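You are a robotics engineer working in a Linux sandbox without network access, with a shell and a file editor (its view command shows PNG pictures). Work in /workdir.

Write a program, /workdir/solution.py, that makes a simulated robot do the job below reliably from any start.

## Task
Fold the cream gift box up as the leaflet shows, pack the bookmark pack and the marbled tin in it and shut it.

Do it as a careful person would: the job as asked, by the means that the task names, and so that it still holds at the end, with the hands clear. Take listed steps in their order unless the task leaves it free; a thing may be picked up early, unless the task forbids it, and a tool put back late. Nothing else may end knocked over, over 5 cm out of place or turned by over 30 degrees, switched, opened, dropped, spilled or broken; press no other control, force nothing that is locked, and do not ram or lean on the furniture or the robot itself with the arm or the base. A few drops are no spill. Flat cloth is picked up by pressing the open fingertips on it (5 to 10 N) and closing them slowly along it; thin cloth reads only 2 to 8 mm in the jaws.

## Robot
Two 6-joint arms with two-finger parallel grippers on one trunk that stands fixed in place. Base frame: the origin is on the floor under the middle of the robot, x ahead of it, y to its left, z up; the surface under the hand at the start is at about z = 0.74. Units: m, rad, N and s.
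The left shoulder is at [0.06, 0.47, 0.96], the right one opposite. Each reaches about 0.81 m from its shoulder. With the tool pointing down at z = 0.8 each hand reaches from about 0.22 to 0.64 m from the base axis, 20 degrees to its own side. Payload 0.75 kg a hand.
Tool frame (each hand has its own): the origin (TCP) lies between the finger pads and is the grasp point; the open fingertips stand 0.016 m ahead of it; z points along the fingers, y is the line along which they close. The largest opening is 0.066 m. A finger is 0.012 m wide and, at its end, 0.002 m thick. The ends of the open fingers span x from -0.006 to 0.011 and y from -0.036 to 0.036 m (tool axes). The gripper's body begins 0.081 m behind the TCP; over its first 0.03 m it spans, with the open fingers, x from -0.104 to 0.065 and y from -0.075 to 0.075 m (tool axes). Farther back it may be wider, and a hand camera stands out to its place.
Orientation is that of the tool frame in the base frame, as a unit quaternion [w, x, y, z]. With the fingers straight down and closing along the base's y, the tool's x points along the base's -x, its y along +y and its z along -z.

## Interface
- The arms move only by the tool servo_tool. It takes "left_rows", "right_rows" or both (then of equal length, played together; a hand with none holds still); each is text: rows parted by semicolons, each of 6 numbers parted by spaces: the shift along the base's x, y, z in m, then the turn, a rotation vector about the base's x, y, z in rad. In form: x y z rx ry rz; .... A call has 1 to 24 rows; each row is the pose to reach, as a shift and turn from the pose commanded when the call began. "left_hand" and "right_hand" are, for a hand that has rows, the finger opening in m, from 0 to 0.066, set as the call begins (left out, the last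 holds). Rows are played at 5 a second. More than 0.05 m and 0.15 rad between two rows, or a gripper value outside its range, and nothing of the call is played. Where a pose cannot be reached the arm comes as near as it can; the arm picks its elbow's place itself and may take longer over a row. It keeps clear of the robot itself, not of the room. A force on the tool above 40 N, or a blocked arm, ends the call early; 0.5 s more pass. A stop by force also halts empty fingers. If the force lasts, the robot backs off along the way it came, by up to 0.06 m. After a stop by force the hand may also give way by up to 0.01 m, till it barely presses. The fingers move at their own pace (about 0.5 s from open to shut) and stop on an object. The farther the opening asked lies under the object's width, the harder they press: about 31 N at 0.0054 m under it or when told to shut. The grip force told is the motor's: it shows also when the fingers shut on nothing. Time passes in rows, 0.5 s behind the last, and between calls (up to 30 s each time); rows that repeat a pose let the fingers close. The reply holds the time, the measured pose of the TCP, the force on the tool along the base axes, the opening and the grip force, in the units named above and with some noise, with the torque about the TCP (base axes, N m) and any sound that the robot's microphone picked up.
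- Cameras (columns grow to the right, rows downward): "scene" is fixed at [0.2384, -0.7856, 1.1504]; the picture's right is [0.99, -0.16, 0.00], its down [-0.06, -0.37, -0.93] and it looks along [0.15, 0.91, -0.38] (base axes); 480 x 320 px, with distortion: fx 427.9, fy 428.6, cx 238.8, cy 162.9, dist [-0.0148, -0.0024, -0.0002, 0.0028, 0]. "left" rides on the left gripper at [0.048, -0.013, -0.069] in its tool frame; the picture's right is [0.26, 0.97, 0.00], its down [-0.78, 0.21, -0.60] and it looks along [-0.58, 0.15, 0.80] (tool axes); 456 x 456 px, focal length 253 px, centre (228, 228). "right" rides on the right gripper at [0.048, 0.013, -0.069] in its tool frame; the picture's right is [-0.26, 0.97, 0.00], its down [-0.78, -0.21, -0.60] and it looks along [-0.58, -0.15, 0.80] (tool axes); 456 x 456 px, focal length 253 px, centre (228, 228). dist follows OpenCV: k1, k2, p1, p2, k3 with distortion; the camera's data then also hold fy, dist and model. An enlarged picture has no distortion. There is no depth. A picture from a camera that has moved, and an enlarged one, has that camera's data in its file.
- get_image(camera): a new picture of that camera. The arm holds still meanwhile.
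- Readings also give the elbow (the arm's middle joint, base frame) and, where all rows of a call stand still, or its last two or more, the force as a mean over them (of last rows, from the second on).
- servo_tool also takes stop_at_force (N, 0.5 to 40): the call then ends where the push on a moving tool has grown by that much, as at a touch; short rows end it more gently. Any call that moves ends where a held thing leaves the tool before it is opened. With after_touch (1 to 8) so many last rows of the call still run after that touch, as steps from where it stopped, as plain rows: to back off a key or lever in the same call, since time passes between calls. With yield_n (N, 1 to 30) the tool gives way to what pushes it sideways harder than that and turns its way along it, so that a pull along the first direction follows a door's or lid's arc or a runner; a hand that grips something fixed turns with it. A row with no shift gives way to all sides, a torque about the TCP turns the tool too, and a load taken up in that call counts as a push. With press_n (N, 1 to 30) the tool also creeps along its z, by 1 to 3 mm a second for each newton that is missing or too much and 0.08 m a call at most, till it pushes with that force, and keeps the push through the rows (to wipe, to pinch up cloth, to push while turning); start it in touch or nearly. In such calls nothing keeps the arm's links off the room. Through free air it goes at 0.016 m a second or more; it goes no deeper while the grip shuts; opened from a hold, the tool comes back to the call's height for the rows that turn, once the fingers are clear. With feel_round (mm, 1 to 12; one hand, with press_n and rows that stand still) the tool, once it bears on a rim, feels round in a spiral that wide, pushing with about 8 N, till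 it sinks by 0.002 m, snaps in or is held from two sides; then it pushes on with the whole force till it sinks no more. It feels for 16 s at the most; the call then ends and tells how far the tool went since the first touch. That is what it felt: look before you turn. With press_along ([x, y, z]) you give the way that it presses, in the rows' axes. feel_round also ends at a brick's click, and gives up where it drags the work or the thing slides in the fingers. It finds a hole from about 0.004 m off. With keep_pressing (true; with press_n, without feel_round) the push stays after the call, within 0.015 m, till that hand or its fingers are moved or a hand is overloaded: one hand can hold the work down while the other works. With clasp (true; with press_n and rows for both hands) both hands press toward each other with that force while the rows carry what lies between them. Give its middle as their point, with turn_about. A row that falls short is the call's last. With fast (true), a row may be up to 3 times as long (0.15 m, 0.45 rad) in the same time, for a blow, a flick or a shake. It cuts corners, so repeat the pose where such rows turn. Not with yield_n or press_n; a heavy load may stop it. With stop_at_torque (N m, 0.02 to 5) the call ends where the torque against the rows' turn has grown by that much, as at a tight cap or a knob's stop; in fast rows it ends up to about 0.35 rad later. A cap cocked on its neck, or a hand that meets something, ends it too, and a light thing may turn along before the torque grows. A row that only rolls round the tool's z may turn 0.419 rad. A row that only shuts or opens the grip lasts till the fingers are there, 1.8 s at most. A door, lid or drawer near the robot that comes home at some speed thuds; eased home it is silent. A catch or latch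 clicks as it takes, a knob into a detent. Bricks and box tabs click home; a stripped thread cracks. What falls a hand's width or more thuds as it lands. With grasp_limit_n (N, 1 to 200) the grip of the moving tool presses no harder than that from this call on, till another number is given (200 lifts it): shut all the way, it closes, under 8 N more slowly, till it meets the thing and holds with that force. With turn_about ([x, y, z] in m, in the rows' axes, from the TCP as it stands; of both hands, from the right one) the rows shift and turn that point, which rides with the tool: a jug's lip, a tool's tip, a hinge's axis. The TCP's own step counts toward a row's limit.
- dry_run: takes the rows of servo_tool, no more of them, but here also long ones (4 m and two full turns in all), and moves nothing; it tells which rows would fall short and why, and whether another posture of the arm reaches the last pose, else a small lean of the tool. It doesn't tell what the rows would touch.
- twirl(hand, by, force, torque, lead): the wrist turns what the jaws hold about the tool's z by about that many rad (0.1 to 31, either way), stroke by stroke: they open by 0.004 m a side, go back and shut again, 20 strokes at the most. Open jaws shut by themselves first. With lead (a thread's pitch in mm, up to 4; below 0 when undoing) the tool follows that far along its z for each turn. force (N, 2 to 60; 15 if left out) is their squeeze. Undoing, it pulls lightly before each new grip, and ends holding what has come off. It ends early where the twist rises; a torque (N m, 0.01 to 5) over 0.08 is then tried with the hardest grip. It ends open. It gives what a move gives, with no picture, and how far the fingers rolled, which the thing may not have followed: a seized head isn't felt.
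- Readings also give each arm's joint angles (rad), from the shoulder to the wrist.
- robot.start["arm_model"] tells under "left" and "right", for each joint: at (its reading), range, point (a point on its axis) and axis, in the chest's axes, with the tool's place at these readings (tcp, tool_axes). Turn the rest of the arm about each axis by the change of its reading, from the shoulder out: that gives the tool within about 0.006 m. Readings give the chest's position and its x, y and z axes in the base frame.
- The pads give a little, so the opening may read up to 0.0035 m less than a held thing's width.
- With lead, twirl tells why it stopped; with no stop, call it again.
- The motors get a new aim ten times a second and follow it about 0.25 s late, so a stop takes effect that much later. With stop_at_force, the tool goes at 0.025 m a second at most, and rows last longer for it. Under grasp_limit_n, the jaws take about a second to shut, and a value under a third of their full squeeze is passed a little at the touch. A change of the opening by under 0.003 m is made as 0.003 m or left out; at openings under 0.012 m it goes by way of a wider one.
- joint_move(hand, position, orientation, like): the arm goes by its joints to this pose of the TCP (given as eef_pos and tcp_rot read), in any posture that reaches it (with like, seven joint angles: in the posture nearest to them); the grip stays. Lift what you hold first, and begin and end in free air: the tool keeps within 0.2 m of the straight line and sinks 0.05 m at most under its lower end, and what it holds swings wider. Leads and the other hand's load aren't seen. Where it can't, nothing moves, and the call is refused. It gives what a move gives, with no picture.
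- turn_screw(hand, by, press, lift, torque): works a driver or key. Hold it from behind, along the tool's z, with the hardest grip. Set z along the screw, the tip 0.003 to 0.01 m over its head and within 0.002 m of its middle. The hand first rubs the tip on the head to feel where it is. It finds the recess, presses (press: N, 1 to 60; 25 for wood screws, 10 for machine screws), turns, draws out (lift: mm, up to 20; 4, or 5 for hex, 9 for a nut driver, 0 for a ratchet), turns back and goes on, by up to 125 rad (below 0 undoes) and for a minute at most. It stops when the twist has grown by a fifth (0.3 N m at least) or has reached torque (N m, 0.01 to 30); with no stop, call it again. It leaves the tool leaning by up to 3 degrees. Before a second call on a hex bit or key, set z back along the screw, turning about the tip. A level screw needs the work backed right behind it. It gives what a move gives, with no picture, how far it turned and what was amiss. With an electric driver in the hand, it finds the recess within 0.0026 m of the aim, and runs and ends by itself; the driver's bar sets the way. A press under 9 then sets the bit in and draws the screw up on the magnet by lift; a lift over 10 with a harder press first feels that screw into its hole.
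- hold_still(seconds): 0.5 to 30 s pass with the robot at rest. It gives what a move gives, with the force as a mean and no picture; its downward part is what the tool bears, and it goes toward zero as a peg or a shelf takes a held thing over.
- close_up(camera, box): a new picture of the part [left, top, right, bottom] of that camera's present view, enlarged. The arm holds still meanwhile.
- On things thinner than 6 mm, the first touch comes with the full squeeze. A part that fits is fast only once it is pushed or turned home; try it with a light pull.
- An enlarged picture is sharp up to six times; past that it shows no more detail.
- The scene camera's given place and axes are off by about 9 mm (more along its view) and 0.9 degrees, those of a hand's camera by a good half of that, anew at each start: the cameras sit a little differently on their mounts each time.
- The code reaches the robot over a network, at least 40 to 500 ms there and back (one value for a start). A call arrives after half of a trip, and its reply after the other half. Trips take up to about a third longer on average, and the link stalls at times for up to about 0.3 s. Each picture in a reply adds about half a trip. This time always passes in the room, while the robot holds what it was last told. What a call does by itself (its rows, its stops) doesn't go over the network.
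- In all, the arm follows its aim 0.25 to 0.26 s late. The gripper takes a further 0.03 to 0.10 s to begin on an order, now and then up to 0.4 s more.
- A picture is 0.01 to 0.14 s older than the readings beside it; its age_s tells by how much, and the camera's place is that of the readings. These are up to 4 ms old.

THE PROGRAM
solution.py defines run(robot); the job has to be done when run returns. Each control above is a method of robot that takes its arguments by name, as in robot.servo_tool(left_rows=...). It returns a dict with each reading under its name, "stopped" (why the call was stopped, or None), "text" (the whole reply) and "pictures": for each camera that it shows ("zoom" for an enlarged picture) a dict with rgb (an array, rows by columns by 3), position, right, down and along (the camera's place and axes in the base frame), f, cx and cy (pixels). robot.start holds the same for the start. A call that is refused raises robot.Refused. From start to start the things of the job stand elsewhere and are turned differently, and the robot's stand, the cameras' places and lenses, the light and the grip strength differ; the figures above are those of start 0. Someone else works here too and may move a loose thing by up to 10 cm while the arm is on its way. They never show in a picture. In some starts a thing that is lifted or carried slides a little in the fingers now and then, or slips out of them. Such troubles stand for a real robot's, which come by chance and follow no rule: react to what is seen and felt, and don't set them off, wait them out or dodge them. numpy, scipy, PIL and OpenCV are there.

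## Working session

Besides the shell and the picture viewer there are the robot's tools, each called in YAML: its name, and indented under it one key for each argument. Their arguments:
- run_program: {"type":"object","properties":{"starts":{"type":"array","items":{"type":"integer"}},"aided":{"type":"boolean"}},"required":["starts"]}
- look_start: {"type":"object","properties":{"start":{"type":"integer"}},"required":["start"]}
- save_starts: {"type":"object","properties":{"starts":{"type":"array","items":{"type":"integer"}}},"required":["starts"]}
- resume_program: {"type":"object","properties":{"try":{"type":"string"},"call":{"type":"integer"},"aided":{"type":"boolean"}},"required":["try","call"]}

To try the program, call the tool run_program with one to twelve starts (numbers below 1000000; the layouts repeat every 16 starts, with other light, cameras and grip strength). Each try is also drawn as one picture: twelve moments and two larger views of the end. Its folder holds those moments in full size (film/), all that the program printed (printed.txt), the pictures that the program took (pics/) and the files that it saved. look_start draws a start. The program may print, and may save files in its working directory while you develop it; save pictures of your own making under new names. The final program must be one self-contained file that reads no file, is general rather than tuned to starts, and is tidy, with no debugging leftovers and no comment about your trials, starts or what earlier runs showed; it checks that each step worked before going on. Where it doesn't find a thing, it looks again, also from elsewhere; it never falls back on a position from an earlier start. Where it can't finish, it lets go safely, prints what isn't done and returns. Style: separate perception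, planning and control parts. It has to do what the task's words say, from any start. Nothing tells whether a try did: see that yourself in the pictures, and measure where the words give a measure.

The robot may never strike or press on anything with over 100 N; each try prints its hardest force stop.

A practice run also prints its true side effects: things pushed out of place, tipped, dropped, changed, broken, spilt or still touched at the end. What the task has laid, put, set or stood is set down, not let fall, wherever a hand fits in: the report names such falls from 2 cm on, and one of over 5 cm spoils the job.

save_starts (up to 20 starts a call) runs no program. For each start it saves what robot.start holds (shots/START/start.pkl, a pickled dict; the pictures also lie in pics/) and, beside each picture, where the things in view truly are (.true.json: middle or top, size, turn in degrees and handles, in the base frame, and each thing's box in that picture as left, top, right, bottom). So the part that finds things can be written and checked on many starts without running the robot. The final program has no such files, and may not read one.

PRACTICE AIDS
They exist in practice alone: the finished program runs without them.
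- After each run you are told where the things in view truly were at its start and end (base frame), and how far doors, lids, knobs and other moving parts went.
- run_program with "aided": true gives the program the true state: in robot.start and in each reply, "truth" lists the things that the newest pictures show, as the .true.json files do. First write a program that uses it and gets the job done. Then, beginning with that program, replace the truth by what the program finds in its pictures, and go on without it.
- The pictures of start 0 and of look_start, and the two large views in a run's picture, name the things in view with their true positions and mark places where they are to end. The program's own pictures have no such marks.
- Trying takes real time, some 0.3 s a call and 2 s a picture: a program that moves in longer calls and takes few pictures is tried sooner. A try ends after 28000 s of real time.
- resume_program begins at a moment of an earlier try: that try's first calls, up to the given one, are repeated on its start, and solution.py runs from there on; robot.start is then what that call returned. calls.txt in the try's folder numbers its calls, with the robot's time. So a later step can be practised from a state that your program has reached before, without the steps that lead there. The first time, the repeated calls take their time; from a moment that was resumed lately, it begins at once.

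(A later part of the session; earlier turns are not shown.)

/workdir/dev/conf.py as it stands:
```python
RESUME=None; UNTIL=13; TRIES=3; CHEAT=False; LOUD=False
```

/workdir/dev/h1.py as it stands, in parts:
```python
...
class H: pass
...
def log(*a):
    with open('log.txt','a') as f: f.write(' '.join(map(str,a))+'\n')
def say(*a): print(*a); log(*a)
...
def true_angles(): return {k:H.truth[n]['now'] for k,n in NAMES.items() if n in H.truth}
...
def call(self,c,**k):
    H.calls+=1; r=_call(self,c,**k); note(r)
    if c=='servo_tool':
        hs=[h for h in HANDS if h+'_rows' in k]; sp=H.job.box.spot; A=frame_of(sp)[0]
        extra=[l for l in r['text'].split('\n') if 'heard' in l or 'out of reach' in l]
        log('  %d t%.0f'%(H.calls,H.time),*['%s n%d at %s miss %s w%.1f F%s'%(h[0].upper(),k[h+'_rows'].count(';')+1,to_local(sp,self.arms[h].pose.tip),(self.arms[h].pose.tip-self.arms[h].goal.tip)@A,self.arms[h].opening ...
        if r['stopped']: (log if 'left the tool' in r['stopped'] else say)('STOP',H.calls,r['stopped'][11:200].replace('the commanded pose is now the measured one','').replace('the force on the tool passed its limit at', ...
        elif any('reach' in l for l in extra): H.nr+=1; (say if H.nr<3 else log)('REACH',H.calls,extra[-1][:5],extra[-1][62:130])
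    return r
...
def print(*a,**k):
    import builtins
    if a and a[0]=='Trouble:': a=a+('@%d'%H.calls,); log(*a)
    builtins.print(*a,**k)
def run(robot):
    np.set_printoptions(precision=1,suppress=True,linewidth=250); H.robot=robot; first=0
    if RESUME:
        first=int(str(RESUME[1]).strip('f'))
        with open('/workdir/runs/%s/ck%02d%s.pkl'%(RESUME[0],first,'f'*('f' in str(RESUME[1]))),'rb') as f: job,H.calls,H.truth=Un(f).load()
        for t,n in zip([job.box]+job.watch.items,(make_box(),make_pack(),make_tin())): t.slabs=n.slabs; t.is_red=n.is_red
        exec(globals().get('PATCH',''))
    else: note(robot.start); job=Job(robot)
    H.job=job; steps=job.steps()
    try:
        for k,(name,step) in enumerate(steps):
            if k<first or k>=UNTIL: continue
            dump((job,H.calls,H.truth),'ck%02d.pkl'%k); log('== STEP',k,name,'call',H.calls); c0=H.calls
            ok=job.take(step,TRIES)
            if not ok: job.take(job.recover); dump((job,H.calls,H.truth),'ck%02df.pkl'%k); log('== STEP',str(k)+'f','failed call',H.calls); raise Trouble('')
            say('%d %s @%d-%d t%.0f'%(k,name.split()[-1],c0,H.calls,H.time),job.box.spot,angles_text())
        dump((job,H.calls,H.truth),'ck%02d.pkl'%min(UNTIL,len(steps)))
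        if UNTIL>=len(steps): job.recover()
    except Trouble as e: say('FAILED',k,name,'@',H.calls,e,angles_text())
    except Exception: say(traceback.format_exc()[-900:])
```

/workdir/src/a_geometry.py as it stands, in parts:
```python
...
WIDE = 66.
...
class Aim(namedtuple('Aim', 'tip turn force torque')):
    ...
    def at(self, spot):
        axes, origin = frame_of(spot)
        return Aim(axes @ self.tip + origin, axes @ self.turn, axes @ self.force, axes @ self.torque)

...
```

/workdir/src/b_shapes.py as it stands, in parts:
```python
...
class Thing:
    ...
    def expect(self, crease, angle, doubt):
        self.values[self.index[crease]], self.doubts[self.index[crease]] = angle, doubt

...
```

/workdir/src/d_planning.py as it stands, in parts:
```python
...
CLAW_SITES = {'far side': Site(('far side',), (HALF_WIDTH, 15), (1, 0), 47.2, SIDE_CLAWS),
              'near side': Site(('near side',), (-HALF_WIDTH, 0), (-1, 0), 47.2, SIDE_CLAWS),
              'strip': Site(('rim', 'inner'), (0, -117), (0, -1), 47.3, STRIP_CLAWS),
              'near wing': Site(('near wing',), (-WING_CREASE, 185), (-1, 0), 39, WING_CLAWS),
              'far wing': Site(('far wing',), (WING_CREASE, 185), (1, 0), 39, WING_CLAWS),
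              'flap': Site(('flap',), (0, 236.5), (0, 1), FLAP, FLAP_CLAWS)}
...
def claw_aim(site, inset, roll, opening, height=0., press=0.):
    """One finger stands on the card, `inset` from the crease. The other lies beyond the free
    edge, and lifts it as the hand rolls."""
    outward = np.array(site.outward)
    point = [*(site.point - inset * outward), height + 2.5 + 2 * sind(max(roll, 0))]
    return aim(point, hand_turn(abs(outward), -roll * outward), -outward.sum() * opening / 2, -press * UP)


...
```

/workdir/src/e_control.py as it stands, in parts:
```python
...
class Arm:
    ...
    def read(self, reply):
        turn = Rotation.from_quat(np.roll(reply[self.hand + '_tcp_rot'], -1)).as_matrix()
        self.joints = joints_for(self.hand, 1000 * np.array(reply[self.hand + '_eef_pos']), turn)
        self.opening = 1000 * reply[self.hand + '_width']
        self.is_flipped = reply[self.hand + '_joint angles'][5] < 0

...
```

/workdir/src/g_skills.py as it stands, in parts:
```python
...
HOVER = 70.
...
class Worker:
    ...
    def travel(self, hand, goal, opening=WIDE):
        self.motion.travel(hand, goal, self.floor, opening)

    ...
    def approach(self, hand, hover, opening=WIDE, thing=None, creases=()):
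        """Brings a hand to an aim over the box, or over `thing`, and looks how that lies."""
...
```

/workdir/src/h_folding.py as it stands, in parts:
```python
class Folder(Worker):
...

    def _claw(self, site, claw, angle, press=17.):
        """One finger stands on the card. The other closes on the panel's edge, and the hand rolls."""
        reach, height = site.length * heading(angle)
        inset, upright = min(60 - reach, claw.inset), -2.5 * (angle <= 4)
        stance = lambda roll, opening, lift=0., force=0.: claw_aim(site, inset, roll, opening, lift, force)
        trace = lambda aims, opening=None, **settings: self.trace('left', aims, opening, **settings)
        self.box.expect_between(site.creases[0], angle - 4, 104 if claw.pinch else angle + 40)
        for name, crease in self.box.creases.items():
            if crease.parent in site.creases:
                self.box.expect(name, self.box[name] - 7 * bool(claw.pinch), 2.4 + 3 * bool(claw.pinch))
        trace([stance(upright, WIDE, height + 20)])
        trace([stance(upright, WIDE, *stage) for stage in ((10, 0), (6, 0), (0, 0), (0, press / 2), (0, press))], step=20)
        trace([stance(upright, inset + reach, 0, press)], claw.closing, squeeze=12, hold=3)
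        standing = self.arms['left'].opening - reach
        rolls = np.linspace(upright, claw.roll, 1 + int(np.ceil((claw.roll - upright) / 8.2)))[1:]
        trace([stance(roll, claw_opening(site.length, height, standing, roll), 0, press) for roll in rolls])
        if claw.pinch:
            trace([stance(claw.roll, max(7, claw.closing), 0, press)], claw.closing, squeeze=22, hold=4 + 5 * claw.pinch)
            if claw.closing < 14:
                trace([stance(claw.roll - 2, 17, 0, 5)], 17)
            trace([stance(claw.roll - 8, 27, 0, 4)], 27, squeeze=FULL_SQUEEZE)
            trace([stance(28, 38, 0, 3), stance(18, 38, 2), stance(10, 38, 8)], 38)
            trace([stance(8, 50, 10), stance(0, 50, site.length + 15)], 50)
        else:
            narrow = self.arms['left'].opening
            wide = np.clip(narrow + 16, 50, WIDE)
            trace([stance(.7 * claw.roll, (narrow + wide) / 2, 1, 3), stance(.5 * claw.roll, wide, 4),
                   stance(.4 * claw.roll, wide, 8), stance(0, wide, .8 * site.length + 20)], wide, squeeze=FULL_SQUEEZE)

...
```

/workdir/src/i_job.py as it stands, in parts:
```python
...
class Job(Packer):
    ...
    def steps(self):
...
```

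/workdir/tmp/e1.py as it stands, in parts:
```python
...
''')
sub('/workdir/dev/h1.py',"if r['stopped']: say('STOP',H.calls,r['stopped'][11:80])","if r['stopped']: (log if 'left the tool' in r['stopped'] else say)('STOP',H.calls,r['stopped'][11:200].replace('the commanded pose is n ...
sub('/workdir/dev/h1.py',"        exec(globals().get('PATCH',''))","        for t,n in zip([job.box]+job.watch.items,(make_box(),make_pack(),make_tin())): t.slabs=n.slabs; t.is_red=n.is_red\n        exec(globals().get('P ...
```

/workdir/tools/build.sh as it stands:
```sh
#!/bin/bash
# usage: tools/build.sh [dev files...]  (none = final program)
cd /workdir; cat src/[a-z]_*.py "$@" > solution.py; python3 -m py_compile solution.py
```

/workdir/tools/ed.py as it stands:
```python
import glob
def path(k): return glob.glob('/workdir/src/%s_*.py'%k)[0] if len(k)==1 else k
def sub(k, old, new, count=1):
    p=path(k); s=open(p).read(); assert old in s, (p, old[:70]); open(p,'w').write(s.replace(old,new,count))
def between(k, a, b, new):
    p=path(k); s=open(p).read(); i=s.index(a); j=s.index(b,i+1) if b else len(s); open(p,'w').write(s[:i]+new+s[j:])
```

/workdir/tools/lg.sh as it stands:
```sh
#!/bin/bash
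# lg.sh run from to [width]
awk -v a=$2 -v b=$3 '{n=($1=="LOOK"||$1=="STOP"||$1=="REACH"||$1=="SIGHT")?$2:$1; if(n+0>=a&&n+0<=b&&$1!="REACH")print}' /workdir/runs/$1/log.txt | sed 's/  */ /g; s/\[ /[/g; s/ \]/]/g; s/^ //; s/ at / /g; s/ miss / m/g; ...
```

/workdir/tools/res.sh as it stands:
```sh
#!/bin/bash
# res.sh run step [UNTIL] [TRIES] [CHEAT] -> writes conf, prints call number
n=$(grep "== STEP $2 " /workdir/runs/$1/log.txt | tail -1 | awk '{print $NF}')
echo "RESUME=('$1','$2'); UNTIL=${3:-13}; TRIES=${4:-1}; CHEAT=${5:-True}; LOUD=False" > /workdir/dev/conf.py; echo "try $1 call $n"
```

View /workdir/tmp/lv.png

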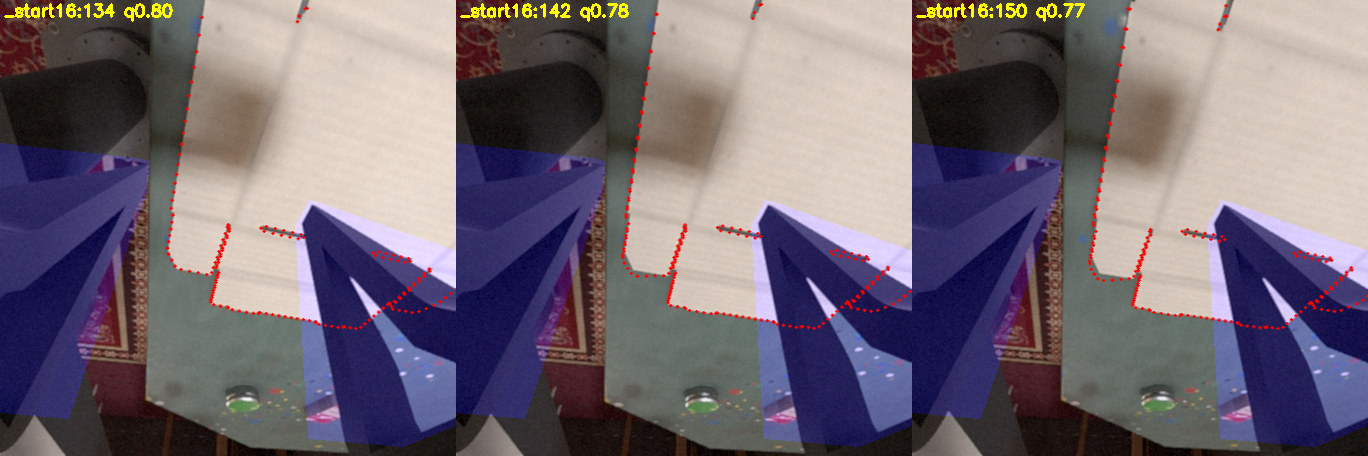

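```bash
cd /workdir; cat > tools/claws.py <<'E'
import re,sys,glob
import numpy as np
pat=re.compile(r'\s+(\d+) t\d+ L n(\d+) at \[(.*?)\] miss \[(.*?)\] w([\d.]+) F\[(.*?)\] \| (.*)')
V=lambda s: np.array(s.split(),float)
for g in sys.argv[1:]:
  for d in sorted(glob.glob('runs/'+g)):
    L=[pat.match(l) for l in open(d+'/log.txt')]; L=[(int(m[1]),int(m[2]),V(m[3]),V(m[4]),float(m[5]),V(m[6]),dict((k,int(v)) for k,v in re.findall(r'(\w+)=(-?\d+)',m[7]))) for m in L if m]
    out=[]
    for a,b,c in zip(L,L[1:],L[2:]):
        if a[4]>64 and a[5][2]>12 and b[1]==4 and b[0]==a[0]+1 and c[0]==a[0]+2 and b[4]<64.5:
            x,y=a[2][:2]
            k='fl' if y>215 else 'ri' if y<-100 else ('nw' if x<0 else 'fw') if y>150 else 'ns' if x<0 else 'fs'
            out.append('%s%d>%d(%.0f,%.0f|%.0f)'%(k,a[6].get(k,0),c[6].get(k,0),b[4],c[4],np.linalg.norm(c[5])))
    print(d[5:],' '.join(out[:26]))
E
python3 tools/claws.py '06[235]*'
```

```text
Traceback (most recent call last):
  File "/workdir/tools/claws.py", line 7, in <module>
    L=[pat.match(l) for l in open(d+'/log.txt')]; L=[(int(m[1]),int(m[2]),V(m[3]),V(m[4]),float(m[5]),V(m[6]),dict((k,int(v)) for k,v in re.findall(r'(\w+)=(-?\d+)',m[7]))) for m in L if m]
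                                                                                                      ~^^^^^^
  File "/workdir/tools/claws.py", line 4, in <lambda>
    V=lambda s: np.array(s.split(),float)
                ~~~~~~~~^^^^^^^^^^^^^^^^^
ValueError: could not convert string to float: '9.]'
```

```bash
cd /workdir; sed -i 's/pat.match(l) for l in open(d+.\/log.txt.)\]/pat.match(l) for l in open(d+"\/log.txt") if " R n" not in l]/' tools/claws.py; python3 tools/claws.py '06[235]*'
```

```text
062_start1 ns0>43(60,53|21) ns17>70(59,48|21) ns55>142(51,21|28) fs0>42(59,51|18) fs17>70(59,47|20) fs34>120(53,24|15) fs62>141(47,22|18) ri0>26(60,52|18) nw0>61(59,49|22) nw27>111(59,33|21) fw0>57(58,46|16) fw27>120(58,27|20) fl0>58(57,48|18)
062_start10 ns0>9(60,47|14) ns9>60(59,49|19) ns26>92(57,40|19) ns42>130(53,20|15) ns67>138(51,22|22)
062_start12 ns0>42(60,51|19) ns17>72(59,49|23) ns33>110(57,30|16) ns54>140(52,20|23) fs0>43(58,53|19) fs17>67(59,46|16) fs34>120(55,25|17) fs60>138(52,25|19) ri0>26(60,54|19)
063_start16 ns0>9(58,41|11) ns9>50(61,43|19) ns21>65(60,40|22) ns32>122(55,15|7) ns60>141(48,23|24) fs0>13(55,0|11) fs13>55(60,43|18) fs27>120(58,21|11) fs61>138(48,22|20) ri0>4(58,31|15) ri4>26(60,51|18)
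063_start18 ns0>42(60,52|21) ns16>69(59,47|20) ns55>138(52,22|26) fs0>43(58,54|21) fs16>70(59,48|17) fs62>140(49,22|19) ri0>25(58,50|20) ri7>39(59,51|20)
063_start22 ns0>14(60,27|11) ns14>58(59,42|23) ns26>81(57,38|23) ns39>134(49,12|14) ns66>143(37,20|32) fs0>15(59,3|12) fs15>55(59,42|16) fs25>129(58,9|9) fs63>140(44,20|21) ri0>5(60,0|7) ri5>31(59,48|18)
063_start26 ns0>42(58,53|19) ns16>65(59,45|16) ns32>110(54,29|16) ns54>140(52,21|26) fs0>43(59,54|20) fs16>68(60,47|17) fs32>116(53,27|15) fs58>139(49,22|20) ri0>25(58,52|18) ri6>36(60,48|19)
063_start28 ns0>15(58,34|8) ns15>56(59,43|21) ns28>100(57,35|19) ns51>140(49,19|29) fs0>13(58,8|12) fs12>58(59,47|20) fs28>133(59,14|14) fs66>141(40,20|21) ri0>22(58,48|17) ri5>28(56,47|18)
063_start31 
065_start16 ns0>0(60,34|11) ns0>0(46,11|10) ns0>0(48,12|10) ns0>0(46,10|11) ns0>0(47,10|8) ns0>0(48,9|12) ns0>0(49,3|10) ns0>0(46,9|10) ns0>0(46,3|11) ns0>0(47,10|10) ns0>0(48,0|12) ns0>0(36,0|9) ns0>0(46,10|10) ns0>0(47,10|9) ns0>4(60,33|13) ns4>19(61,40|15) ns19>61(60,42|20) ns29>107(59,30|17) ns53>140(48,20|27) fs0>44(61,55|23) fs17>60(60,41|17) fs31>136(54,15|17) fs67>142(47,20|18) ri0>5(59,19|19) nw0>22(57,42|17) nw22>105(59,31|19)
065_start18 ns0>43(60,53|20) ns16>71(60,48|21) ns33>111(56,30|17) ns54>139(51,22|26) fs0>40(58,50|17) fs17>65(59,45|19) fs33>135(55,14|13) fs66>142(49,21|17) ri0>26(60,53|19) nw0>59(58,47|21) nw26>107(58,35|21) fw0>55(57,45|15) fw26>145(60,16|17) fl0>15(59,41|14) fl15>86(60,42|21) fl42>113(51,32|36)
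065_start22 ns0>14(59,28|6) ns14>57(60,43|23) ns28>111(59,26|16) ns56>142(40,20|37) ns84>138(40,17|30) fs0>15(59,0|11) fs15>55(59,43|19) fs25>107(59,30|15) fs54>138(43,20|22) ri0>4(61,15|12) nw0>55(60,46|21) nw25>126(57,15|14) nw87>163(35,8|15) fw0>40(58,36|16) fw22>120(58,24|17) fl0>48(57,42|20) fl23>96(55,33|20) fl44>112(44,31|30)
065_start26 ns0>12(59,49|14) ns12>64(60,49|20) ns29>101(58,36|16) ns49>138(50,19|27) fs0>42(58,53|18) fs16>64(60,45|19) fs33>136(49,2|15) fs70>138(45,23|19) ri0>25(58,52|18) nw0>9(59,41|15) nw9>76(60,44|22)
065_start28 ns0>35(59,44|11) ns16>66(58,46|21) ns30>114(58,25|13) ns58>141(49,21|26) fs0>16(59,50|2) fs16>59(56,42|18) fs29>119(56,22|16) fs64>138(45,19|19) ri0>5(61,39|16) nw0>57(58,46|24) nw26>139(60,17|10) fw0>43(57,37|15) fw26>157(59,8|11) fw89>166(36,8|16) fl0>58(56,47|23) fl25>98(53,33|16) fl45>112(47,32|31)
065_start31 ns0>40(60,51|20) ns15>60(60,41|3) ns32>126(48,10|9) ns63>141(43,21|31) fs0>41(60,51|21) fs16>59(60,42|18) fs31>135(53,12|12) fs67>139(49,21|18) ri0>7(61,10|13) nw0>6(59,33|11) nw6>64(60,49|25) nw29>128(54,21|15) fw0>57(57,46|19) fw25>159(58,9|16) fl0>53(55,44|22) fl24>104(58,34|19)
```

```bash
cd /workdir; python3 - <<'E'
import sys; sys.path.insert(0,'/workdir/tools')
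from ed import *
sub('h','def _claw(self, site, claw, angle, press=17.):','def _claw(self, site, claw, angle, press=17., squeeze=12.):')
sub('h','claw.closing, squeeze=12, hold=3)','claw.closing, squeeze=squeeze, hold=3)')
s=open('dev/h1.py').read()
s=s.replace("w%.1f F%s'%(h[0].upper()","w%.1f F%s g%.0f'%(h[0].upper()").replace("np.round(np.array(r[h+'_ft_force'])@A))","np.round(np.array(r[h+'_ft_force'])@A),r[h+'_finger_force'])")
s=s.replace("    H.job=job; steps=job.steps()\n","    H.job=job; steps=job.steps()\n    if globals().get('EXP'):\n        try: exec(open('/workdir/dev/'+EXP).read(),globals())\n        except Exception: say(traceback.format_exc()[-700:])\n        return\n")
open('dev/h1.py','w').write(s)
E
sed -i 's/F\\\[(.\*?)\\\] \\|/F\\[(.*?)\\](?: g\\d+)? \\|/' tools/claws.py
cat > dev/x1.py <<'E'
j=H.job
for name,N,F in TESTS:
    site=CLAW_SITES[name]; c0=H.calls
    j.approach('left', claw_aim(site, 14, 0, WIDE, HOVER))
    j._claw(site, site.claws[0], 0., N, F)
    j.travel('left', claw_aim(site, 14, 0, WIDE, HOVER).at(j.box.spot)); r=j.motion.call('get_image',camera='left')
    L=[l for l in open('log.txt') if l.startswith('  %d '%(c0+6)) or l.startswith('  %d '%(c0+7))]
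    say(name,N,F,[l[l.index(' w'):l.index('|')] for l in L],'%.0f'%true_angles()[site.creases[0]])
    j.box.expect(site.creases[0],true_angles()[site.creases[0]],1)
E
tools/res.sh 065_start22 3; echo "EXP='x1.py'; TESTS=[('near side',17,9),('far side',17,9),('strip',17,9),('near wing',14,8.2)]" >> dev/conf.py; tools/build.sh dev/h1.py
```

```text
try 065_start22 call 105
```

resume_program:
  try: "065_start22"
  call: 105
  aided: true

```text
start 22: the program ran to its end; ended at 222 s after 44 calls; force stops 0; side effects: none; picture: runs/066_start22/film.png
truly, at the start (base frame, m): cream gift box middle [0.478, 0.05, 0.741], turned -28.0 degrees; bookmark pack middle [0.583, -0.241, 0.749], turned 134.0 degrees; cream gift box inside top [0.479, 0.051, 0.743], turned -28.0 degrees; marbled tin middle [0.423, -0.223, 0.75], turned -40.0 degrees; cream gift box left side middle [0.376, 0.104, 0.741], turned to 0.0 degrees (shut 90.0, open 0.0); cream gift box left front ear middle [0.333, 0.022, 0.742], turned to 0.0 degrees (shut 90.0, open 0.0); cream gift box left back ear middle [0.419, 0.183, 0.741], turned to 0.0 degrees (shut 90.0, open 0.0); cream gift box front wall middle [0.435, -0.03, 0.742], turned to 0.0 degrees (shut 90.0, open 0.0); cream gift box wall top middle [0.423, -0.054, 0.742], turned to -0.0 degrees (shut 90.0, open 0.0); cream gift box back wall middle [0.52, 0.129, 0.741], turned to 0.0 degrees (shut 90.0, open 0.0); cream gift box inner wall middle [0.41, -0.077, 0.742], turned to -0.0 degrees (shut 90.0, open 0.0); cream gift box left lid wing middle [0.47, 0.256, 0.741], turned to 0.0 degrees (shut 90.0, open 0.0); cream gift box lid middle [0.56, 0.204, 0.741], turned to 0.0 degrees (shut 90.0, open 0.0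); cream gift box right side middle [0.58, -0.005, 0.741], turned to -0.0 degrees (shut 90.0, open 0.0); cream gift box right front ear middle [0.536, -0.086, 0.741], turned to -0.0 degrees (shut 90.0, open 0.0); cream gift box right back ear middle [0.622, 0.075, 0.741], turned to 0.0 degrees (shut 90.0, open 0.0)
truly, at the end (base frame, m): cream gift box middle [0.392, 0.135, 0.742], turned -3.0 degrees; bookmark pack middle [0.583, -0.241, 0.749], turned 134.0 degrees; cream gift box inside top [0.392, 0.137, 0.743], turned -3.0 degrees; marbled tin middle [0.423, -0.223, 0.75], turned -40.0 degrees; cream gift box left lid wing middle [0.3, 0.319, 0.749], turned to 26.1 degrees (shut 90.0, open 0.0); cream gift box left back ear middle [0.284, 0.232, 0.748], turned to 0.3 degrees (shut 90.0, open 0.0); cream gift box lid middle [0.403, 0.31, 0.741], turned to 0.0 degrees (shut 90.0, open 0.0); cream gift box lid flap middle [0.407, 0.391, 0.742], turned to 0.3 degrees (shut 90.0, open 0.0); cream gift box back wall middle [0.397, 0.226, 0.742], turned to 0.0 degrees (shut 90.0, open 0.0); cream gift box left side middle [0.278, 0.142, 0.748], turned to 16.0 degrees (shut 90.0, open 0.0); cream gift box right lid wing middle [0.507, 0.307, 0.742], turned to 0.5 degrees (shut 90.0, open 0.0); cream gift box right back ear middle [0.511, 0.218, 0.748], turned to 0.3 degrees (shut 90.0, open 0.0); cream gift box left front ear middle [0.272, 0.05, 0.748], turned to 0.0 degrees (shut 90.0, open 0.0); cream gift box right side middle [0.506, 0.129, 0.748], turned to 16.3 degrees (shut 90.0, open 0.0); cream gift box front wall middle [0.386, 0.045, 0.742], turned to -0.0 degrees (shut 90.0, open 0.0); cream gift box wall top middle [0.385, 0.019, 0.742], turned to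 8.1 degrees (shut 90.0, open 0.0)
truly, parts that move: cream gift box left side turns from 90 (shut) to 0 (open) degrees: 0 at the start, 0 to 42.5 on the way, 16 at the end; cream gift box left front ear turns from 90 (shut) to 0 (open) degrees: 0 at the start, 0 to 0.1 on the way, 0 at the end; cream gift box left back ear turns from 90 (shut) to 0 (open) degrees: 0 at the start, 0 to 0.4 on the way, 0.3 at the end; cream gift box front wall turns from 90 (shut) to 0 (open) degrees: 0 at the start, -0.1 to 0.6 on the way, -0 at the end; cream gift box wall top turns from 90 (shut) to 0 (open) degrees: -0 at the start, -0.2 to 25.6 on the way, 8.1 at the end; cream gift box back wall turns from 90 (shut) to 0 (open) degrees: 0 at the start, -0.1 to 0.1 on the way, 0 at the end; cream gift box inner wall turns from 90 (shut) to 0 (open) degrees: -0 at the start, -0.9 to 12.9 on the way, -0.9 at the end; cream gift box left lid wing turns from 90 (shut) to 0 (open) degrees: 0 at the start, 0 to 26.1 on the way, 26.1 at the end
near side 17 9 [' w58.8 F[-1.  1. 26.] g8 ', ' w52.2 F[-6.  2. 22.] g5 '] 16
far side 17 9 [' w57.2 F[ 8. -5. 23.] g8 ', ' w49.1 F[ 9. -6. 16.] g6 '] 16
strip 17 9 [' w59.7 F[-7.  9. 20.] g9 ', ' w50.7 F[ 5. -8. 14.] g6 '] 8
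near wing 14 8.2 [' w58.8 F[-2.  2. 26.] g8 ', ' w36.5 F[-2.  1.  9.] g0 '] 26
```

```bash
cd /workdir; sed -n '1,200p' src/b_shapes.py | grep -n "^[A-Z_, ]* = " | cut -c1-200; sed -n '/^def make_box/,/^def make_pack/p' src/b_shapes.py | head -50; for r in "18 557 570" "18 579 590" "22 547 559" "31 477 489"; do set -- $r; echo "--- $1"; tools/lg.sh 065_start$1 $2 $3 260 | grep -v LOOK | sed -E 's/ (fr|nfe|ffe|nbe|fbe|in)=-?[0-9]+//g; s/ w65.9| w66.0| w0.0| w65.8| w66.1//g'; done
```

```text
5:CARD = 2.8  # thickness
6:HALF_WIDTH, HALF_DEPTH, WALL = 91.5, 66.6, 47.1
7:RIM, INNER, LID, FLAP = 6.7, 44., 122.9, 39.2
8:EAR_CREASE, WING_CREASE = 63.2, 87.
9:BLANK_MIDDLE = np.array([0., 55., 0.])
10:INSIDE = np.array([(-85., -53.), (85., 60.)])  # what the wings and the flap leave free
13:COLOURS = {'table': (84, 100, 95), 'card': (205, 192, 178), 'shaded': (160, 140, 115),
def make_box():
    creases, slabs = box_pieces()
    return Thing('box', slabs, creases)


def make_pack():
--- 18
557 t852 L n9 [-3. 78.3 111.7] m[-3. -0.6 -1.2] F[-7. 7. 3.] | ri=85 ba=90 li=9 fl=50 ns=89 nw=90 fs=89 fw=96
558 t854 L n7 [-0.8 53.2 68.5] m[-0.8 -2. 2.3] F[-6. 5. 6.] | ri=85 ba=90 li=47 fl=50 nw=90 fw=96
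559 t856 L n3 [-0.6 46.1 58.] m[-0.6 1.1 -1.5] F[-7. 8. 7.] | ri=86 ba=90 li=60 fl=50 nw=90 fw=96
560 t857 R n3 [1. -56.6 53.7] m[1. -1.6 -3.3] F[8. 4. -9.] | ri=86 ba=90 li=59 fl=44 nw=90 fw=96
561 t858 R n6 [-3.7 -71.8 110.8] m[-3.7 1.1 -0.4] F[-7. -5. 2.] | ri=86 ba=90 li=60 fl=42 nw=90 fs=89 fw=96
562 t860 R n4 [-1.7 -60.8 90.7] m[-1.7 -0.1 -1.8] F[-7. -7. 3.] | ri=86 ba=90 li=61 fl=74 nw=90 fw=96
563 t861 L n3 [1.2 45.8 51.5] m[1.2 1.8 -4.1] F[-7. 8. 4.] R n3 [-1.6 -52.1 75.1] m[-1.6 2.5 2.3] F[-6. -8. 4.] | ri=86 ba=85 li=74 fl=89 nw=90 fw=96
564 t862 L n3 [1.5 45.4 49.8] m[1.5 3.8 -0.6] F[-7. 9. 6.] R n3 [-0.3 -53.2 60.9] m[-0.3 2.3 1.1] F[1. -3. 4.] | ri=86 ba=86 li=75 fl=95 nw=90 fw=95
565 t863 L n2 [3.1 43.1 46.9] m[3.1 2.8 0.2] F[-7. 11. 7.] R n2 [0. -56.6 52.1] m[0. 1.3 0.5] F[2. -0. 5.] | ri=86 ba=88 li=76 fl=95 nw=90 fw=95
566 t864 L n2 [4.1 41.1 42.5] m[4.1 2.2 1.3] F[-7. 10. 10.] | ri=86 ba=89 li=79 fl=96 nw=90 fw=95
567 t865 R n3 [1.2 -108.4 81.] m[1.2 1.6 1.] F[8. 5. -6.] | ri=86 ba=87 li=81 fl=94 nw=90 fs=89 fw=95
568 t867 L n3 [-1.2 34.6 32.2] m[-1.2 -3.2 -0.4] F[-5. 7. 7.] | ri=86 ba=87 li=92 fl=88 nw=90 fs=89 fw=95
569 t868 L n5 [-0.4 78.8 120.8] m[-0.4 1. -2.7] F[9. -8. -4.] | ri=86 ba=87 li=92 fl=88 fs=89 fw=95
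570 t870 L n6 [-62.8 301.5 221.7] m[-0.8 -1.6 -0.3] F[7. -5. 0.] | ri=86 ba=87 li=92 fl=88 ns=89 nw=90 fs=89 fw=95
--- 18
580 t893 L n7 [63.6 14.1 101.9] m[63.6 39.1 16.9] w60.0 F[-3. 26. 10.] | ri=86 ba=87 li=92 fl=88 nw=90 fs=89 fw=95
581 t894 L n3 [64.7 9.8 85.1] m[64.7 34.8 22.1] w60.0 F[7. 14. 16.] | ri=86 ba=87 li=92 fl=88 nw=90 fs=89 fw=95
582 t895 L n4 [66.3 8.2 78.] m[66.3 33.2 27.] w60.0 F[8. 13. 22.] | ri=86 ba=87 li=92 fl=88 fs=89 fw=95
583 t897 L n6 [64.1 10.2 69.8] m[64.1 35.2 18.8] w60.0 F[7. 11. 22.] | ri=86 ba=87 li=92 fl=88 nw=90 fs=89 fw=95
584 t898 L n2 [59.1 19.8 72.1] m[59.1 44.8 -1.] w60.0 F[8. 14. -3.] | ri=86 ba=87 li=92 fl=88 nw=90 fs=89 fw=95
585 t900 L n8 [-57.6 311.5 222.2] m[2.3 1.8 0.2] F[6. -4. 1.] | ri=86 ba=87 li=92 fl=88 ns=89 nw=90 fs=89 fw=95
586 t902 L n3 [-57.6 312.2 198.5] m[2.3 2.5 -1.5] F[1. -0. 4.] | ri=86 ba=87 li=92 fl=88 ns=89 nw=90 fs=89 fw=95
587 t903 R n2 [-2.7 -12.4 251.7] m[-2.9 1.3 0.1] F[0. 2. -6.] | ri=86 ba=87 li=92 fl=88 ns=89 nw=90 fs=89 fw=95
588 t904 R n3 [-2.4 -12. 230.1] m[-2.6 1.6 0.5] F[1. 1. 4.] | ri=86 ba=87 li=92 fl=88 ns=89 nw=90 fs=89 fw=95
590 t912 R n16 [-128.4 -82.8 259.8] m[-0.7 1.5 1.9] F[2. 9. 1.] | ri=86 ba=87 li=92 fl=88 ns=89 nw=90
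--- 22
547 t836 L n9 [-3.1 81.1 111.3] m[-3.1 2.1 -1.5] w65.7 F[-10. 5. 3.] | ri=84 ba=90 li=7 fl=53 nw=91 fs=89 fw=90
548 t838 L n7 [-0.8 54.2 67.2] m[-0.8 -1. 1.] F[-5. 4. 5.] | ri=85 ba=90 li=46 fl=53 nw=91 fw=90
549 t839 L n3 [-0.8 47.2 56.8] m[-0.8 2.2 -2.6] F[-10. 7. 5.] | ri=85 ba=90 li=60 fl=53 nw=91 fw=90
550 t840 R n3 [1.8 -58. 54.1] m[1.8 -3. -2.9] F[5. 5. -8.] | ri=85 ba=90 li=60 fl=49 nw=91 fw=90
551 t842 R n6 [1.6 -75.1 111.6] m[1.6 -2.2 0.7] F[-5. -6. 2.] | ri=85 ba=90 li=60 fl=48 ns=89 nw=91 fs=89 fw=90
552 t843 R n4 [2.6 -63.9 92.] m[2.6 -3.2 -0.5] F[-5. -9. 3.] | ri=85 ba=90 li=61 fl=67 nw=91 fw=90
553 t845 L n3 [0.9 45.9 52.4] m[0.9 2. -3.3] F[-10. 6. 3.] R n3 [0. -51.9 74.7] m[0. 2.7 1.9] F[-4. -8. 3.] | ri=85 ba=85 li=74 fl=86 nw=91 fw=90
554 t846 L n3 [1.7 45.8 50.6] m[1.7 4.3 0.2] F[-10. 7. 6.] R n3 [-1.2 -53.8 60.5] m[-1.2 1.7 0.7] F[1. -0. 4.] | ri=85 ba=85 li=76 fl=91 nw=91 fw=90
555 t847 L n2 [2. 44.4 48.5] m[2. 4.2 1.8] F[-11. 9. 8.] R n2 [-0.8 -57.2 51.7] m[-0.8 0.7 0.1] F[1. -0. 4.] | ri=85 ba=87 li=75 fl=91 nw=91 fw=90
556 t848 L n2 [4.3 41.6 48.4] m[4.3 2.8 7.2] F[-12. 10. 15.] | ri=85 ba=89 li=73 fl=95 nw=91 fw=90
557 t849 R n3 [2.1 -111.2 79.7] m[2.1 -1.2 -0.3] F[4. 8. -6.] | ri=85 ba=88 li=74 fl=93 nw=91 fw=90
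558 t850 L n3 [6.8 33.5 47.3] m[6.8 -4.2 14.7] F[-11. 11. 25.] | ri=85 ba=90 li=72 fl=95 nw=91 fw=90
559 t852 L n5 [4.6 83.2 121.] m[4.6 5.4 -2.6] F[12. -4. -4.] | ri=85 ba=60 li=46 fl=55 nw=91 fw=90
--- 31
477 t806 L n9 [-0.6 78. 111.9] m[-0.6 -0.9 -0.9] F[-7. 4. 2.] | ri=88 ba=90 li=9 fl=50 nw=90 fs=92 fw=94
478 t808 L n7 [-0.6 53.4 66.9] m[-0.6 -1.7 0.7] F[-6. 5. 5.] | ri=88 ba=91 li=46 fl=50 nw=90 fs=92 fw=94
479 t810 L n3 [-0.5 46.5 58.6] m[-0.5 1.5 -0.8] F[-6. 6. 5.] | ri=88 ba=91 li=58 fl=50 nw=90 fs=92 fw=94
480 t811 R n3 [1.3 -55.2 56.7] m[1.3 -0.2 -0.3] F[6. 7. -9.] | ri=88 ba=91 li=58 fl=50 nw=90 fs=92 fw=94
481 t813 R n6 [-1. -74.2 109.9] m[-1. -1.3 -1.1] F[-6. -6. 1.] | ri=88 ba=91 li=58 fl=50 nw=90 fs=92 fw=94
482 t814 R n4 [1.5 -63.3 91.1] m[1.5 -2.5 -1.4] F[-5. -8. 5.] | ri=88 ba=90 li=59 fl=73 nw=90 fs=92 fw=94
483 t816 L n3 [-0.6 45.9 53.4] m[-0.6 2. -2.2] F[-5. 7. 4.] R n3 [-1.3 -51.6 74.4] m[-1.3 3.1 1.6] F[-4. -9. 6.] | ri=88 ba=85 li=72 fl=89 nw=90 fs=92 fw=94
484 t817 L n3 [2.6 45. 49.1] m[2.6 3.4 -1.2] F[-8. 7. 6.] R n3 [-0.1 -53.4 62.1] m[-0.1 2.2 2.4] F[1. -2. 5.] | ri=88 ba=86 li=75 fl=92 nw=90 fs=92 fw=94
485 t818 L n2 [3.4 43.9 47.4] m[3.4 3.6 0.6] F[-8. 9. 8.] R n2 [-0.9 -56.9 52.4] m[-0.9 1. 0.8] F[2. -1. 3.] | ri=88 ba=87 li=75 fl=92 nw=90 fs=92 fw=94
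486 t819 L n2 [4.4 41.1 46.7] m[4.4 2.3 5.5] F[-8. 11. 15.] | ri=88 ba=90 li=72 fl=96 nw=90 fs=92 fw=94
487 t821 R n3 [1.9 -109.1 81.1] m[1.9 0.9 1.1] F[5. 7. -6.] | ri=88 ba=89 li=73 fl=94 nw=90 fs=92 fw=94
488 t822 L n3 [5.1 32. 46.] m[5.1 -5.8 13.4] F[-4. 8. 22.] | ri=88 ba=89 li=73 fl=94 nw=90 fs=92 fw=94
489 t824 L n5 [1. 77.9 120.4] m[1. 0.1 -3.1] F[8. -6. -5.] | ri=88 ba=86 li=77 fl=89 nw=90 fs=92 fw=94
```

```bash
cd /workdir; f() { tools/lg.sh 065_start$1 $2 $3 260 | grep -v LOOK | sed -E 's/ (nbe|fbe|nfe|ffe)=-?(8[6-9]|9[0-2])//g; s/ t[0-9]+//'; }; echo "--16"; f 16 487 514;  echo "--28"; f 28 283 305; echo "--22"; f 22 306 326
```

```text
--16
487 L n5 [-1.4 99.4 70.3] m[-1.4 -0.6 -2.7] w30.0 F[7. -5. -5.] | fr=83 ri=74 in=17 ns=85 fs=85
488 L n2 [-0.9 103.7 15.8] m[-0.9 -2.3 -1.2] w60.1 F[-4. 4. 4.] | fr=83 ri=74 in=17 ns=86 fs=86
489 L n4 [1.5 102.7 6.6] m[1.5 -3.3 1.6] w60.1 F[-1. 3. 18.] | fr=83 ri=74 in=16 ns=86 fs=86
490 R n2 [0.7 -54.5 40.5] m[0.7 -1.7 -1.5] w44.2 F[-6. -6. 5.] | fr=83 ri=88 in=16 ns=89 fs=89
491 R n3 [1.2 -52.9 37.9] m[1.2 -0.5 2.3] w39.0 F[-7. -8. 8.] | fr=84 ri=90 in=26 ns=90 fs=90
492 R n2 [0.7 -54.2 22.3] m[0.7 1.8 0.8] w26.7 F[-6. -7. 7.] | fr=90 ri=98 in=48 ns=90 fs=90
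493 R n7 [1.4 -57.4 21.6] m[1.4 5.8 4.4] w19.2 F[5. 6. 13.] | fr=90 ri=96 in=61 ns=90 fs=90
494 R n5 [0.9 -58.5 23.1] m[0.9 4.7 6.6] w17.3 F[10. 11. 7.] | fr=89 ri=96 in=63 ns=90 fs=90
495 R n4 [-0.3 -59. 24.] m[-0.3 4.3 7.] w17.3 F[-4. -4. 3.] | fr=89 ri=96 in=64 ns=90 fs=90
496 R n5 [-0.2 -59.1 23.9] m[-0.2 4.1 7.7] w16.9 F[7. 8. 7.] | fr=89 ri=95 in=64 ns=90 fs=90
497 R n5 [0. -58.9 23.] m[0. 4.4 6.] w17.5 F[-7. -9. 16.] | fr=89 ri=95 in=64 ns=90 fs=90
498 R n6 [0.1 -59.2 22.2] m[0.1 3.9 6.2] w17.3 F[7. 7. 6.] | fr=89 ri=94 in=66 ns=90 fs=90
499 R n6 [0.1 -58.6 20.9] m[0.1 4.7 3.9] w18.2 F[-8. -8. 13.] | fr=89 ri=94 in=66 ns=90 fs=90
500 R n7 [0.1 -59.7 19.9] m[0.1 3.4 4.] w16.1 F[6. 7. 5.] | fr=88 ri=83 in=82 ns=90 fs=90
501 R n7 [-0.1 -59.8 19.2] m[-0.1 3.4 2.2] w16.3 F[-5. -4. 7.] | fr=89 ri=83 in=82 ns=90 fs=90
502 R n7 [0.2 -60.8 18.7] m[0.2 2.3 2.8] w13.4 F[11. 10. 1.] | fr=89 ri=72 in=101 ns=90 fs=90
503 R n7 [-0.3 -61.5 17.4] m[-0.3 1.8 0.4] w12.1 F[-7. -9. 8.] | fr=89 ri=72 in=101 ns=90 fs=90
504 R n2 [-0.1 -63. 17.3] m[-0.1 0.3 -0.1] w8.3 F[-3. -5. 10.] | fr=90 ri=71 in=109 ns=88 fs=88
505 R n4 [-0. -62.7 15.3] m[-0. 0.6 -2.] w24.3 F[-5. -5. 2.] | fr=90 ri=70 in=108 ns=88 fs=88
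506 R n3 [1.1 -61.8 67.6] m[1.1 1.5 -4.4] w24.3 F[0. 1. -5.] | fr=90 ri=70 in=108 fs=88
507 L n3 [-2.7 104.7 68.3] m[-2.7 -1.3 -3.7] w60.1 F[5. -5. -6.] | fr=90 ri=70 in=108 ns=88 fs=88
508 L n10 [-52.5 263.3 224.] m[-1.9 -1.9 2.] w66.0 F[1. -1. -4.] | fr=90 ri=70 in=108 ns=88 fs=88
509 L n3 [-51. 262.3 200.2] m[-0.5 -2.9 0.2] w66.0 F[0. -1. 4.] | fr=90 ri=70 in=108 ns=88 fs=88
510 R n4 [6.5 -82.3 227.1] m[0.2 -0.2 -4.5] w66.0 F[2. 0. -5.] | fr=90 ri=70 in=108 ns=88 fs=88
511 R n3 [6.5 -81.7 211.3] m[0.2 0.4 1.7] w66.0 F[2. 1. 4.] | fr=90 ri=70 in=108 ns=88 fs=88
513 R n10 [2.3 -58.9 86.7] m[2.3 3.1 1.7] w60.1 F[1. 1. 4.] | fr=90 ri=70 in=108 ns=88 fs=88
514 R n3 [2.1 -59.2 65.4] m[2.1 2.8 2.4] w60.1 F[1. 2. 4.] | fr=90 ri=70 in=108 ns=88 fs=88
--28
283 L n5 [-1.1 98.8 72.3] m[-1.1 -1.2 -0.7] w30.1 F[7. -5. -5.] | fr=84 ri=55 in=37 ns=87 fs=82
284 L n2 [-2.2 104.9 17.3] m[-2.2 -1.1 0.3] w60.0 F[-5. 3. 5.] | fr=84 ri=55 in=37 ns=87 fs=82
285 L n4 [-0.8 104.5 6.2] m[-0.8 -1.5 1.2] w60.6 F[-5. 4. 19.] | fr=84 ri=55 in=37 ns=87 fs=82
286 R n2 [-0.1 -54.3 41.7] m[-0.1 -1.5 -0.4] w44.3 F[-6. -8. 6.] | fr=84 ri=67 in=38 ns=87 fs=85
287 R n3 [-0.2 -53.8 33.7] m[-0.2 -1.3 -1.9] w39.4 F[-7. -10. 4.] | fr=87 ri=83 in=39 ns=88 fs=88
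288 R n2 [0.2 -55.3 26.4] m[0.2 0.7 4.9] w25.4 F[-9. -13. 10.] | fr=91 ri=98 in=45 ns=90 fs=90
289 R n7 [1.7 -57.8 25.] m[1.7 5.5 7.8] w18.6 F[1. 1. 19.] | fr=90 ri=97 in=59 ns=90 fs=90
290 R n5 [1.9 -59. 24.7] m[1.9 4.2 8.2] w16.8 F[4. 6. 8.] | fr=89 ri=96 in=63 ns=90 fs=90
291 R n4 [1.2 -59.8 25.2] m[1.2 3.5 8.2] w16.8 F[-5. -5. 4.] | fr=89 ri=96 in=63 ns=90 fs=90
292 R n5 [1.7 -59.4 24.1] m[1.7 3.8 7.8] w17.0 F[6. 6. 10.] | fr=89 ri=95 in=64 ns=90 fs=90
293 R n5 [1.4 -59.4 23.] m[1.4 3.9 6.] w17.8 F[-8. -9. 15.] | fr=89 ri=96 in=64 ns=90 fs=90
294 R n6 [1.8 -59.5 21.9] m[1.8 3.7 5.8] w16.6 F[5. 6. 9.] | fr=89 ri=89 in=73 ns=90 fs=90
295 R n6 [1.7 -59.5 20.5] m[1.7 3.8 3.5] w17.4 F[-7. -7. 10.] | fr=89 ri=89 in=74 ns=90 fs=90
296 R n7 [2. -60.2 19.1] m[2. 2.9 3.2] w15.8 F[8. 8. 4.] | fr=89 ri=81 in=85 ns=90 fs=89
297 R n7 [1.8 -60.1 18.3] m[1.8 3.2 1.3] w16.0 F[-6. -8. 8.] | fr=89 ri=81 in=86 ns=90 fs=89
298 R n7 [1.8 -61.5 17.5] m[1.8 1.6 1.7] w13.0 F[8. 9. 3.] | fr=89 ri=71 in=103 ba=-3 li=3 ns=90 fs=89
299 R n7 [1.6 -62.1 16.5] m[1.6 1.1 -0.5] w11.5 F[-6. -8. 8.] | fr=89 ri=71 in=103 ns=88 fs=88
300 R n2 [1.7 -63.7 16.3] m[1.7 -0.4 -0.1] w8.3 F[-5. -9. 6.] | fr=90 ri=71 in=109 ns=88 fs=88
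301 R n4 [0.5 -61.6 15.5] m[0.5 1.6 -0.8] w24.6 F[-4. -7. 4.] | fr=88 ri=71 in=92 ns=88 fs=88
302 R n3 [-2.1 -61.6 70.2] m[-2.1 1.6 -2.9] w24.3 F[-0. 1. -5.] | fr=52 ri=54 in=59 fs=84 ffe=83
303 L n3 [-1.5 104.6 71.9] m[-1.5 -1.4 -1.1] w60.0 F[-0. -1. -7.] | fr=51 ri=54 in=59 ns=86 nfe=85 fs=84 ffe=83
304 L n10 [-62.8 250.4 223.8] m[-1.7 -2. 1.8] w65.9 F[-0. 0. -5.] | fr=51 ri=54 in=59 ns=86 nfe=85 fs=84 ffe=83
305 L n3 [-62.6 250.6 200.1] m[-1.6 -1.8 0.1] w65.9 F[1. -0. 4.] | fr=51 ri=54 in=59 ns=86 nfe=85 fs=84 ffe=83
--22
306 L n5 [0.2 98.1 71.2] m[0.2 -1.9 -1.8] w29.8 F[8. -6. -6.] | fr=84 ri=73 in=18 ns=86 fs=86
307 L n2 [-2.2 103.2 18.3] m[-2.2 -2.8 1.3] w59.8 F[-4. 3. 4.] | fr=84 ri=74 in=18 ns=86 fs=86
308 L n4 [-2.6 103.2 6.7] m[-2.6 -2.8 1.7] w59.7 F[-7. 5. 21.] | fr=84 ri=74 in=18 ns=86 fs=86
309 R n2 [-0.3 -53.6 40.2] m[-0.3 -0.9 -1.9] w44.2 F[-6. -7. 6.] | fr=86 ri=86 in=18 ns=88 fs=88
310 R n3 [-0.3 -51.8 36.] m[-0.3 0.6 0.4] w39.0 F[-8. -11. 6.] | fr=88 ri=97 in=19 ns=90 fs=90
311 R n2 [0.4 -54.8 23.8] m[0.4 1.2 2.3] w26.0 F[-1. -1. 2.] | fr=90 ri=98 in=49 ns=90 fs=90
STOP 311 row 2 (right hand): the held thing left the tool; 
312 L n1 [-2.4 103.2 6.6] m[-2.4 -2.8 1.6] w59.7 F[-8. 2. 21.] R n1 [1.1 -54.8 22.2] m[1.1 1.2 0.6] w25.7 F[0. 1. 8.] | fr=90 ri=98 in=51 ns=90 fs=90
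313 R n7 [1.6 -57.5 21.3] m[1.6 5.7 4.1] w20.1 F[5. 9. 12.] | fr=90 ri=97 in=61 ns=90 fs=90
314 R n5 [1.8 -58.2 22.5] m[1.8 5.1 6.] w17.9 F[9. 12. 3.] | fr=89 ri=96 in=63 ns=90 fs=90
315 R n4 [-2. -60.6 23.7] m[-2. 2.7 6.7] w18.0 F[-3. -3. 3.] | fr=89 ri=96 in=64 ns=90 fs=90
316 R n5 [-1.9 -60.4 23.5] m[-1.9 2.7 7.3] w17.4 F[4. 6. 9.] | fr=89 ri=95 in=64 ns=90 fs=90
317 R n5 [-1.7 -60.1 22.4] m[-1.7 3.1 5.4] w18.3 F[-7. -10. 15.] | fr=89 ri=95 in=64 ns=90 fs=90
318 R n6 [-1.3 -60.1 20.8] m[-1.3 3.1 4.8] w17.9 F[4. 6. 7.] | fr=89 ri=93 in=67 ns=90 fs=90
319 R n6 [-1.2 -59.8 20.1] m[-1.2 3.4 3.1] w18.8 F[-6. -8. 9.] | fr=89 ri=93 in=68 ns=90 fs=90
320 R n7 [-0.9 -61.6 19.2] m[-0.9 1.5 3.3] w14.9 F[5. 6. 7.] | fr=89 ri=77 in=91 ns=90 fs=89
321 R n7 [-0.9 -61.9 18.] m[-0.9 1.3 1.] w14.9 F[-7. -8. 8.] | fr=89 ri=77 in=92 ns=90 fs=89
322 R n7 [-0.5 -62.8 16.9] m[-0.5 0.3 1.1] w12.3 F[7. 9. 3.] | fr=90 ri=70 in=106 ba=-5 li=4 ns=88 fs=88
323 R n7 [-0.8 -64.2 15.9] m[-0.8 -0.9 -1.1] w9.5 F[-6. -8. 8.] | fr=90 ri=70 in=108 ns=88 fs=88
324 R n3 [-0.4 -64.3 14.1] m[-0.4 -1. 1.1] w8.9 F[-5. -8. 13.] | fr=90 ri=80 in=101 ns=89 fs=89 heard: click, click
325 R n6 [-1.2 -64.7 3.2] m[-1.2 -1.5 -9.8] w8.8 F[1. 4. 12.] | fr=90 ri=80 in=100 ns=89 fs=89
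326 R n2 [-1.1 -64.5 3.1] m[-1.1 -1.2 -0.1] w8.8 F[-6. -8. 11.] | fr=90 ri=80 in=100 ns=89 fs=89
```

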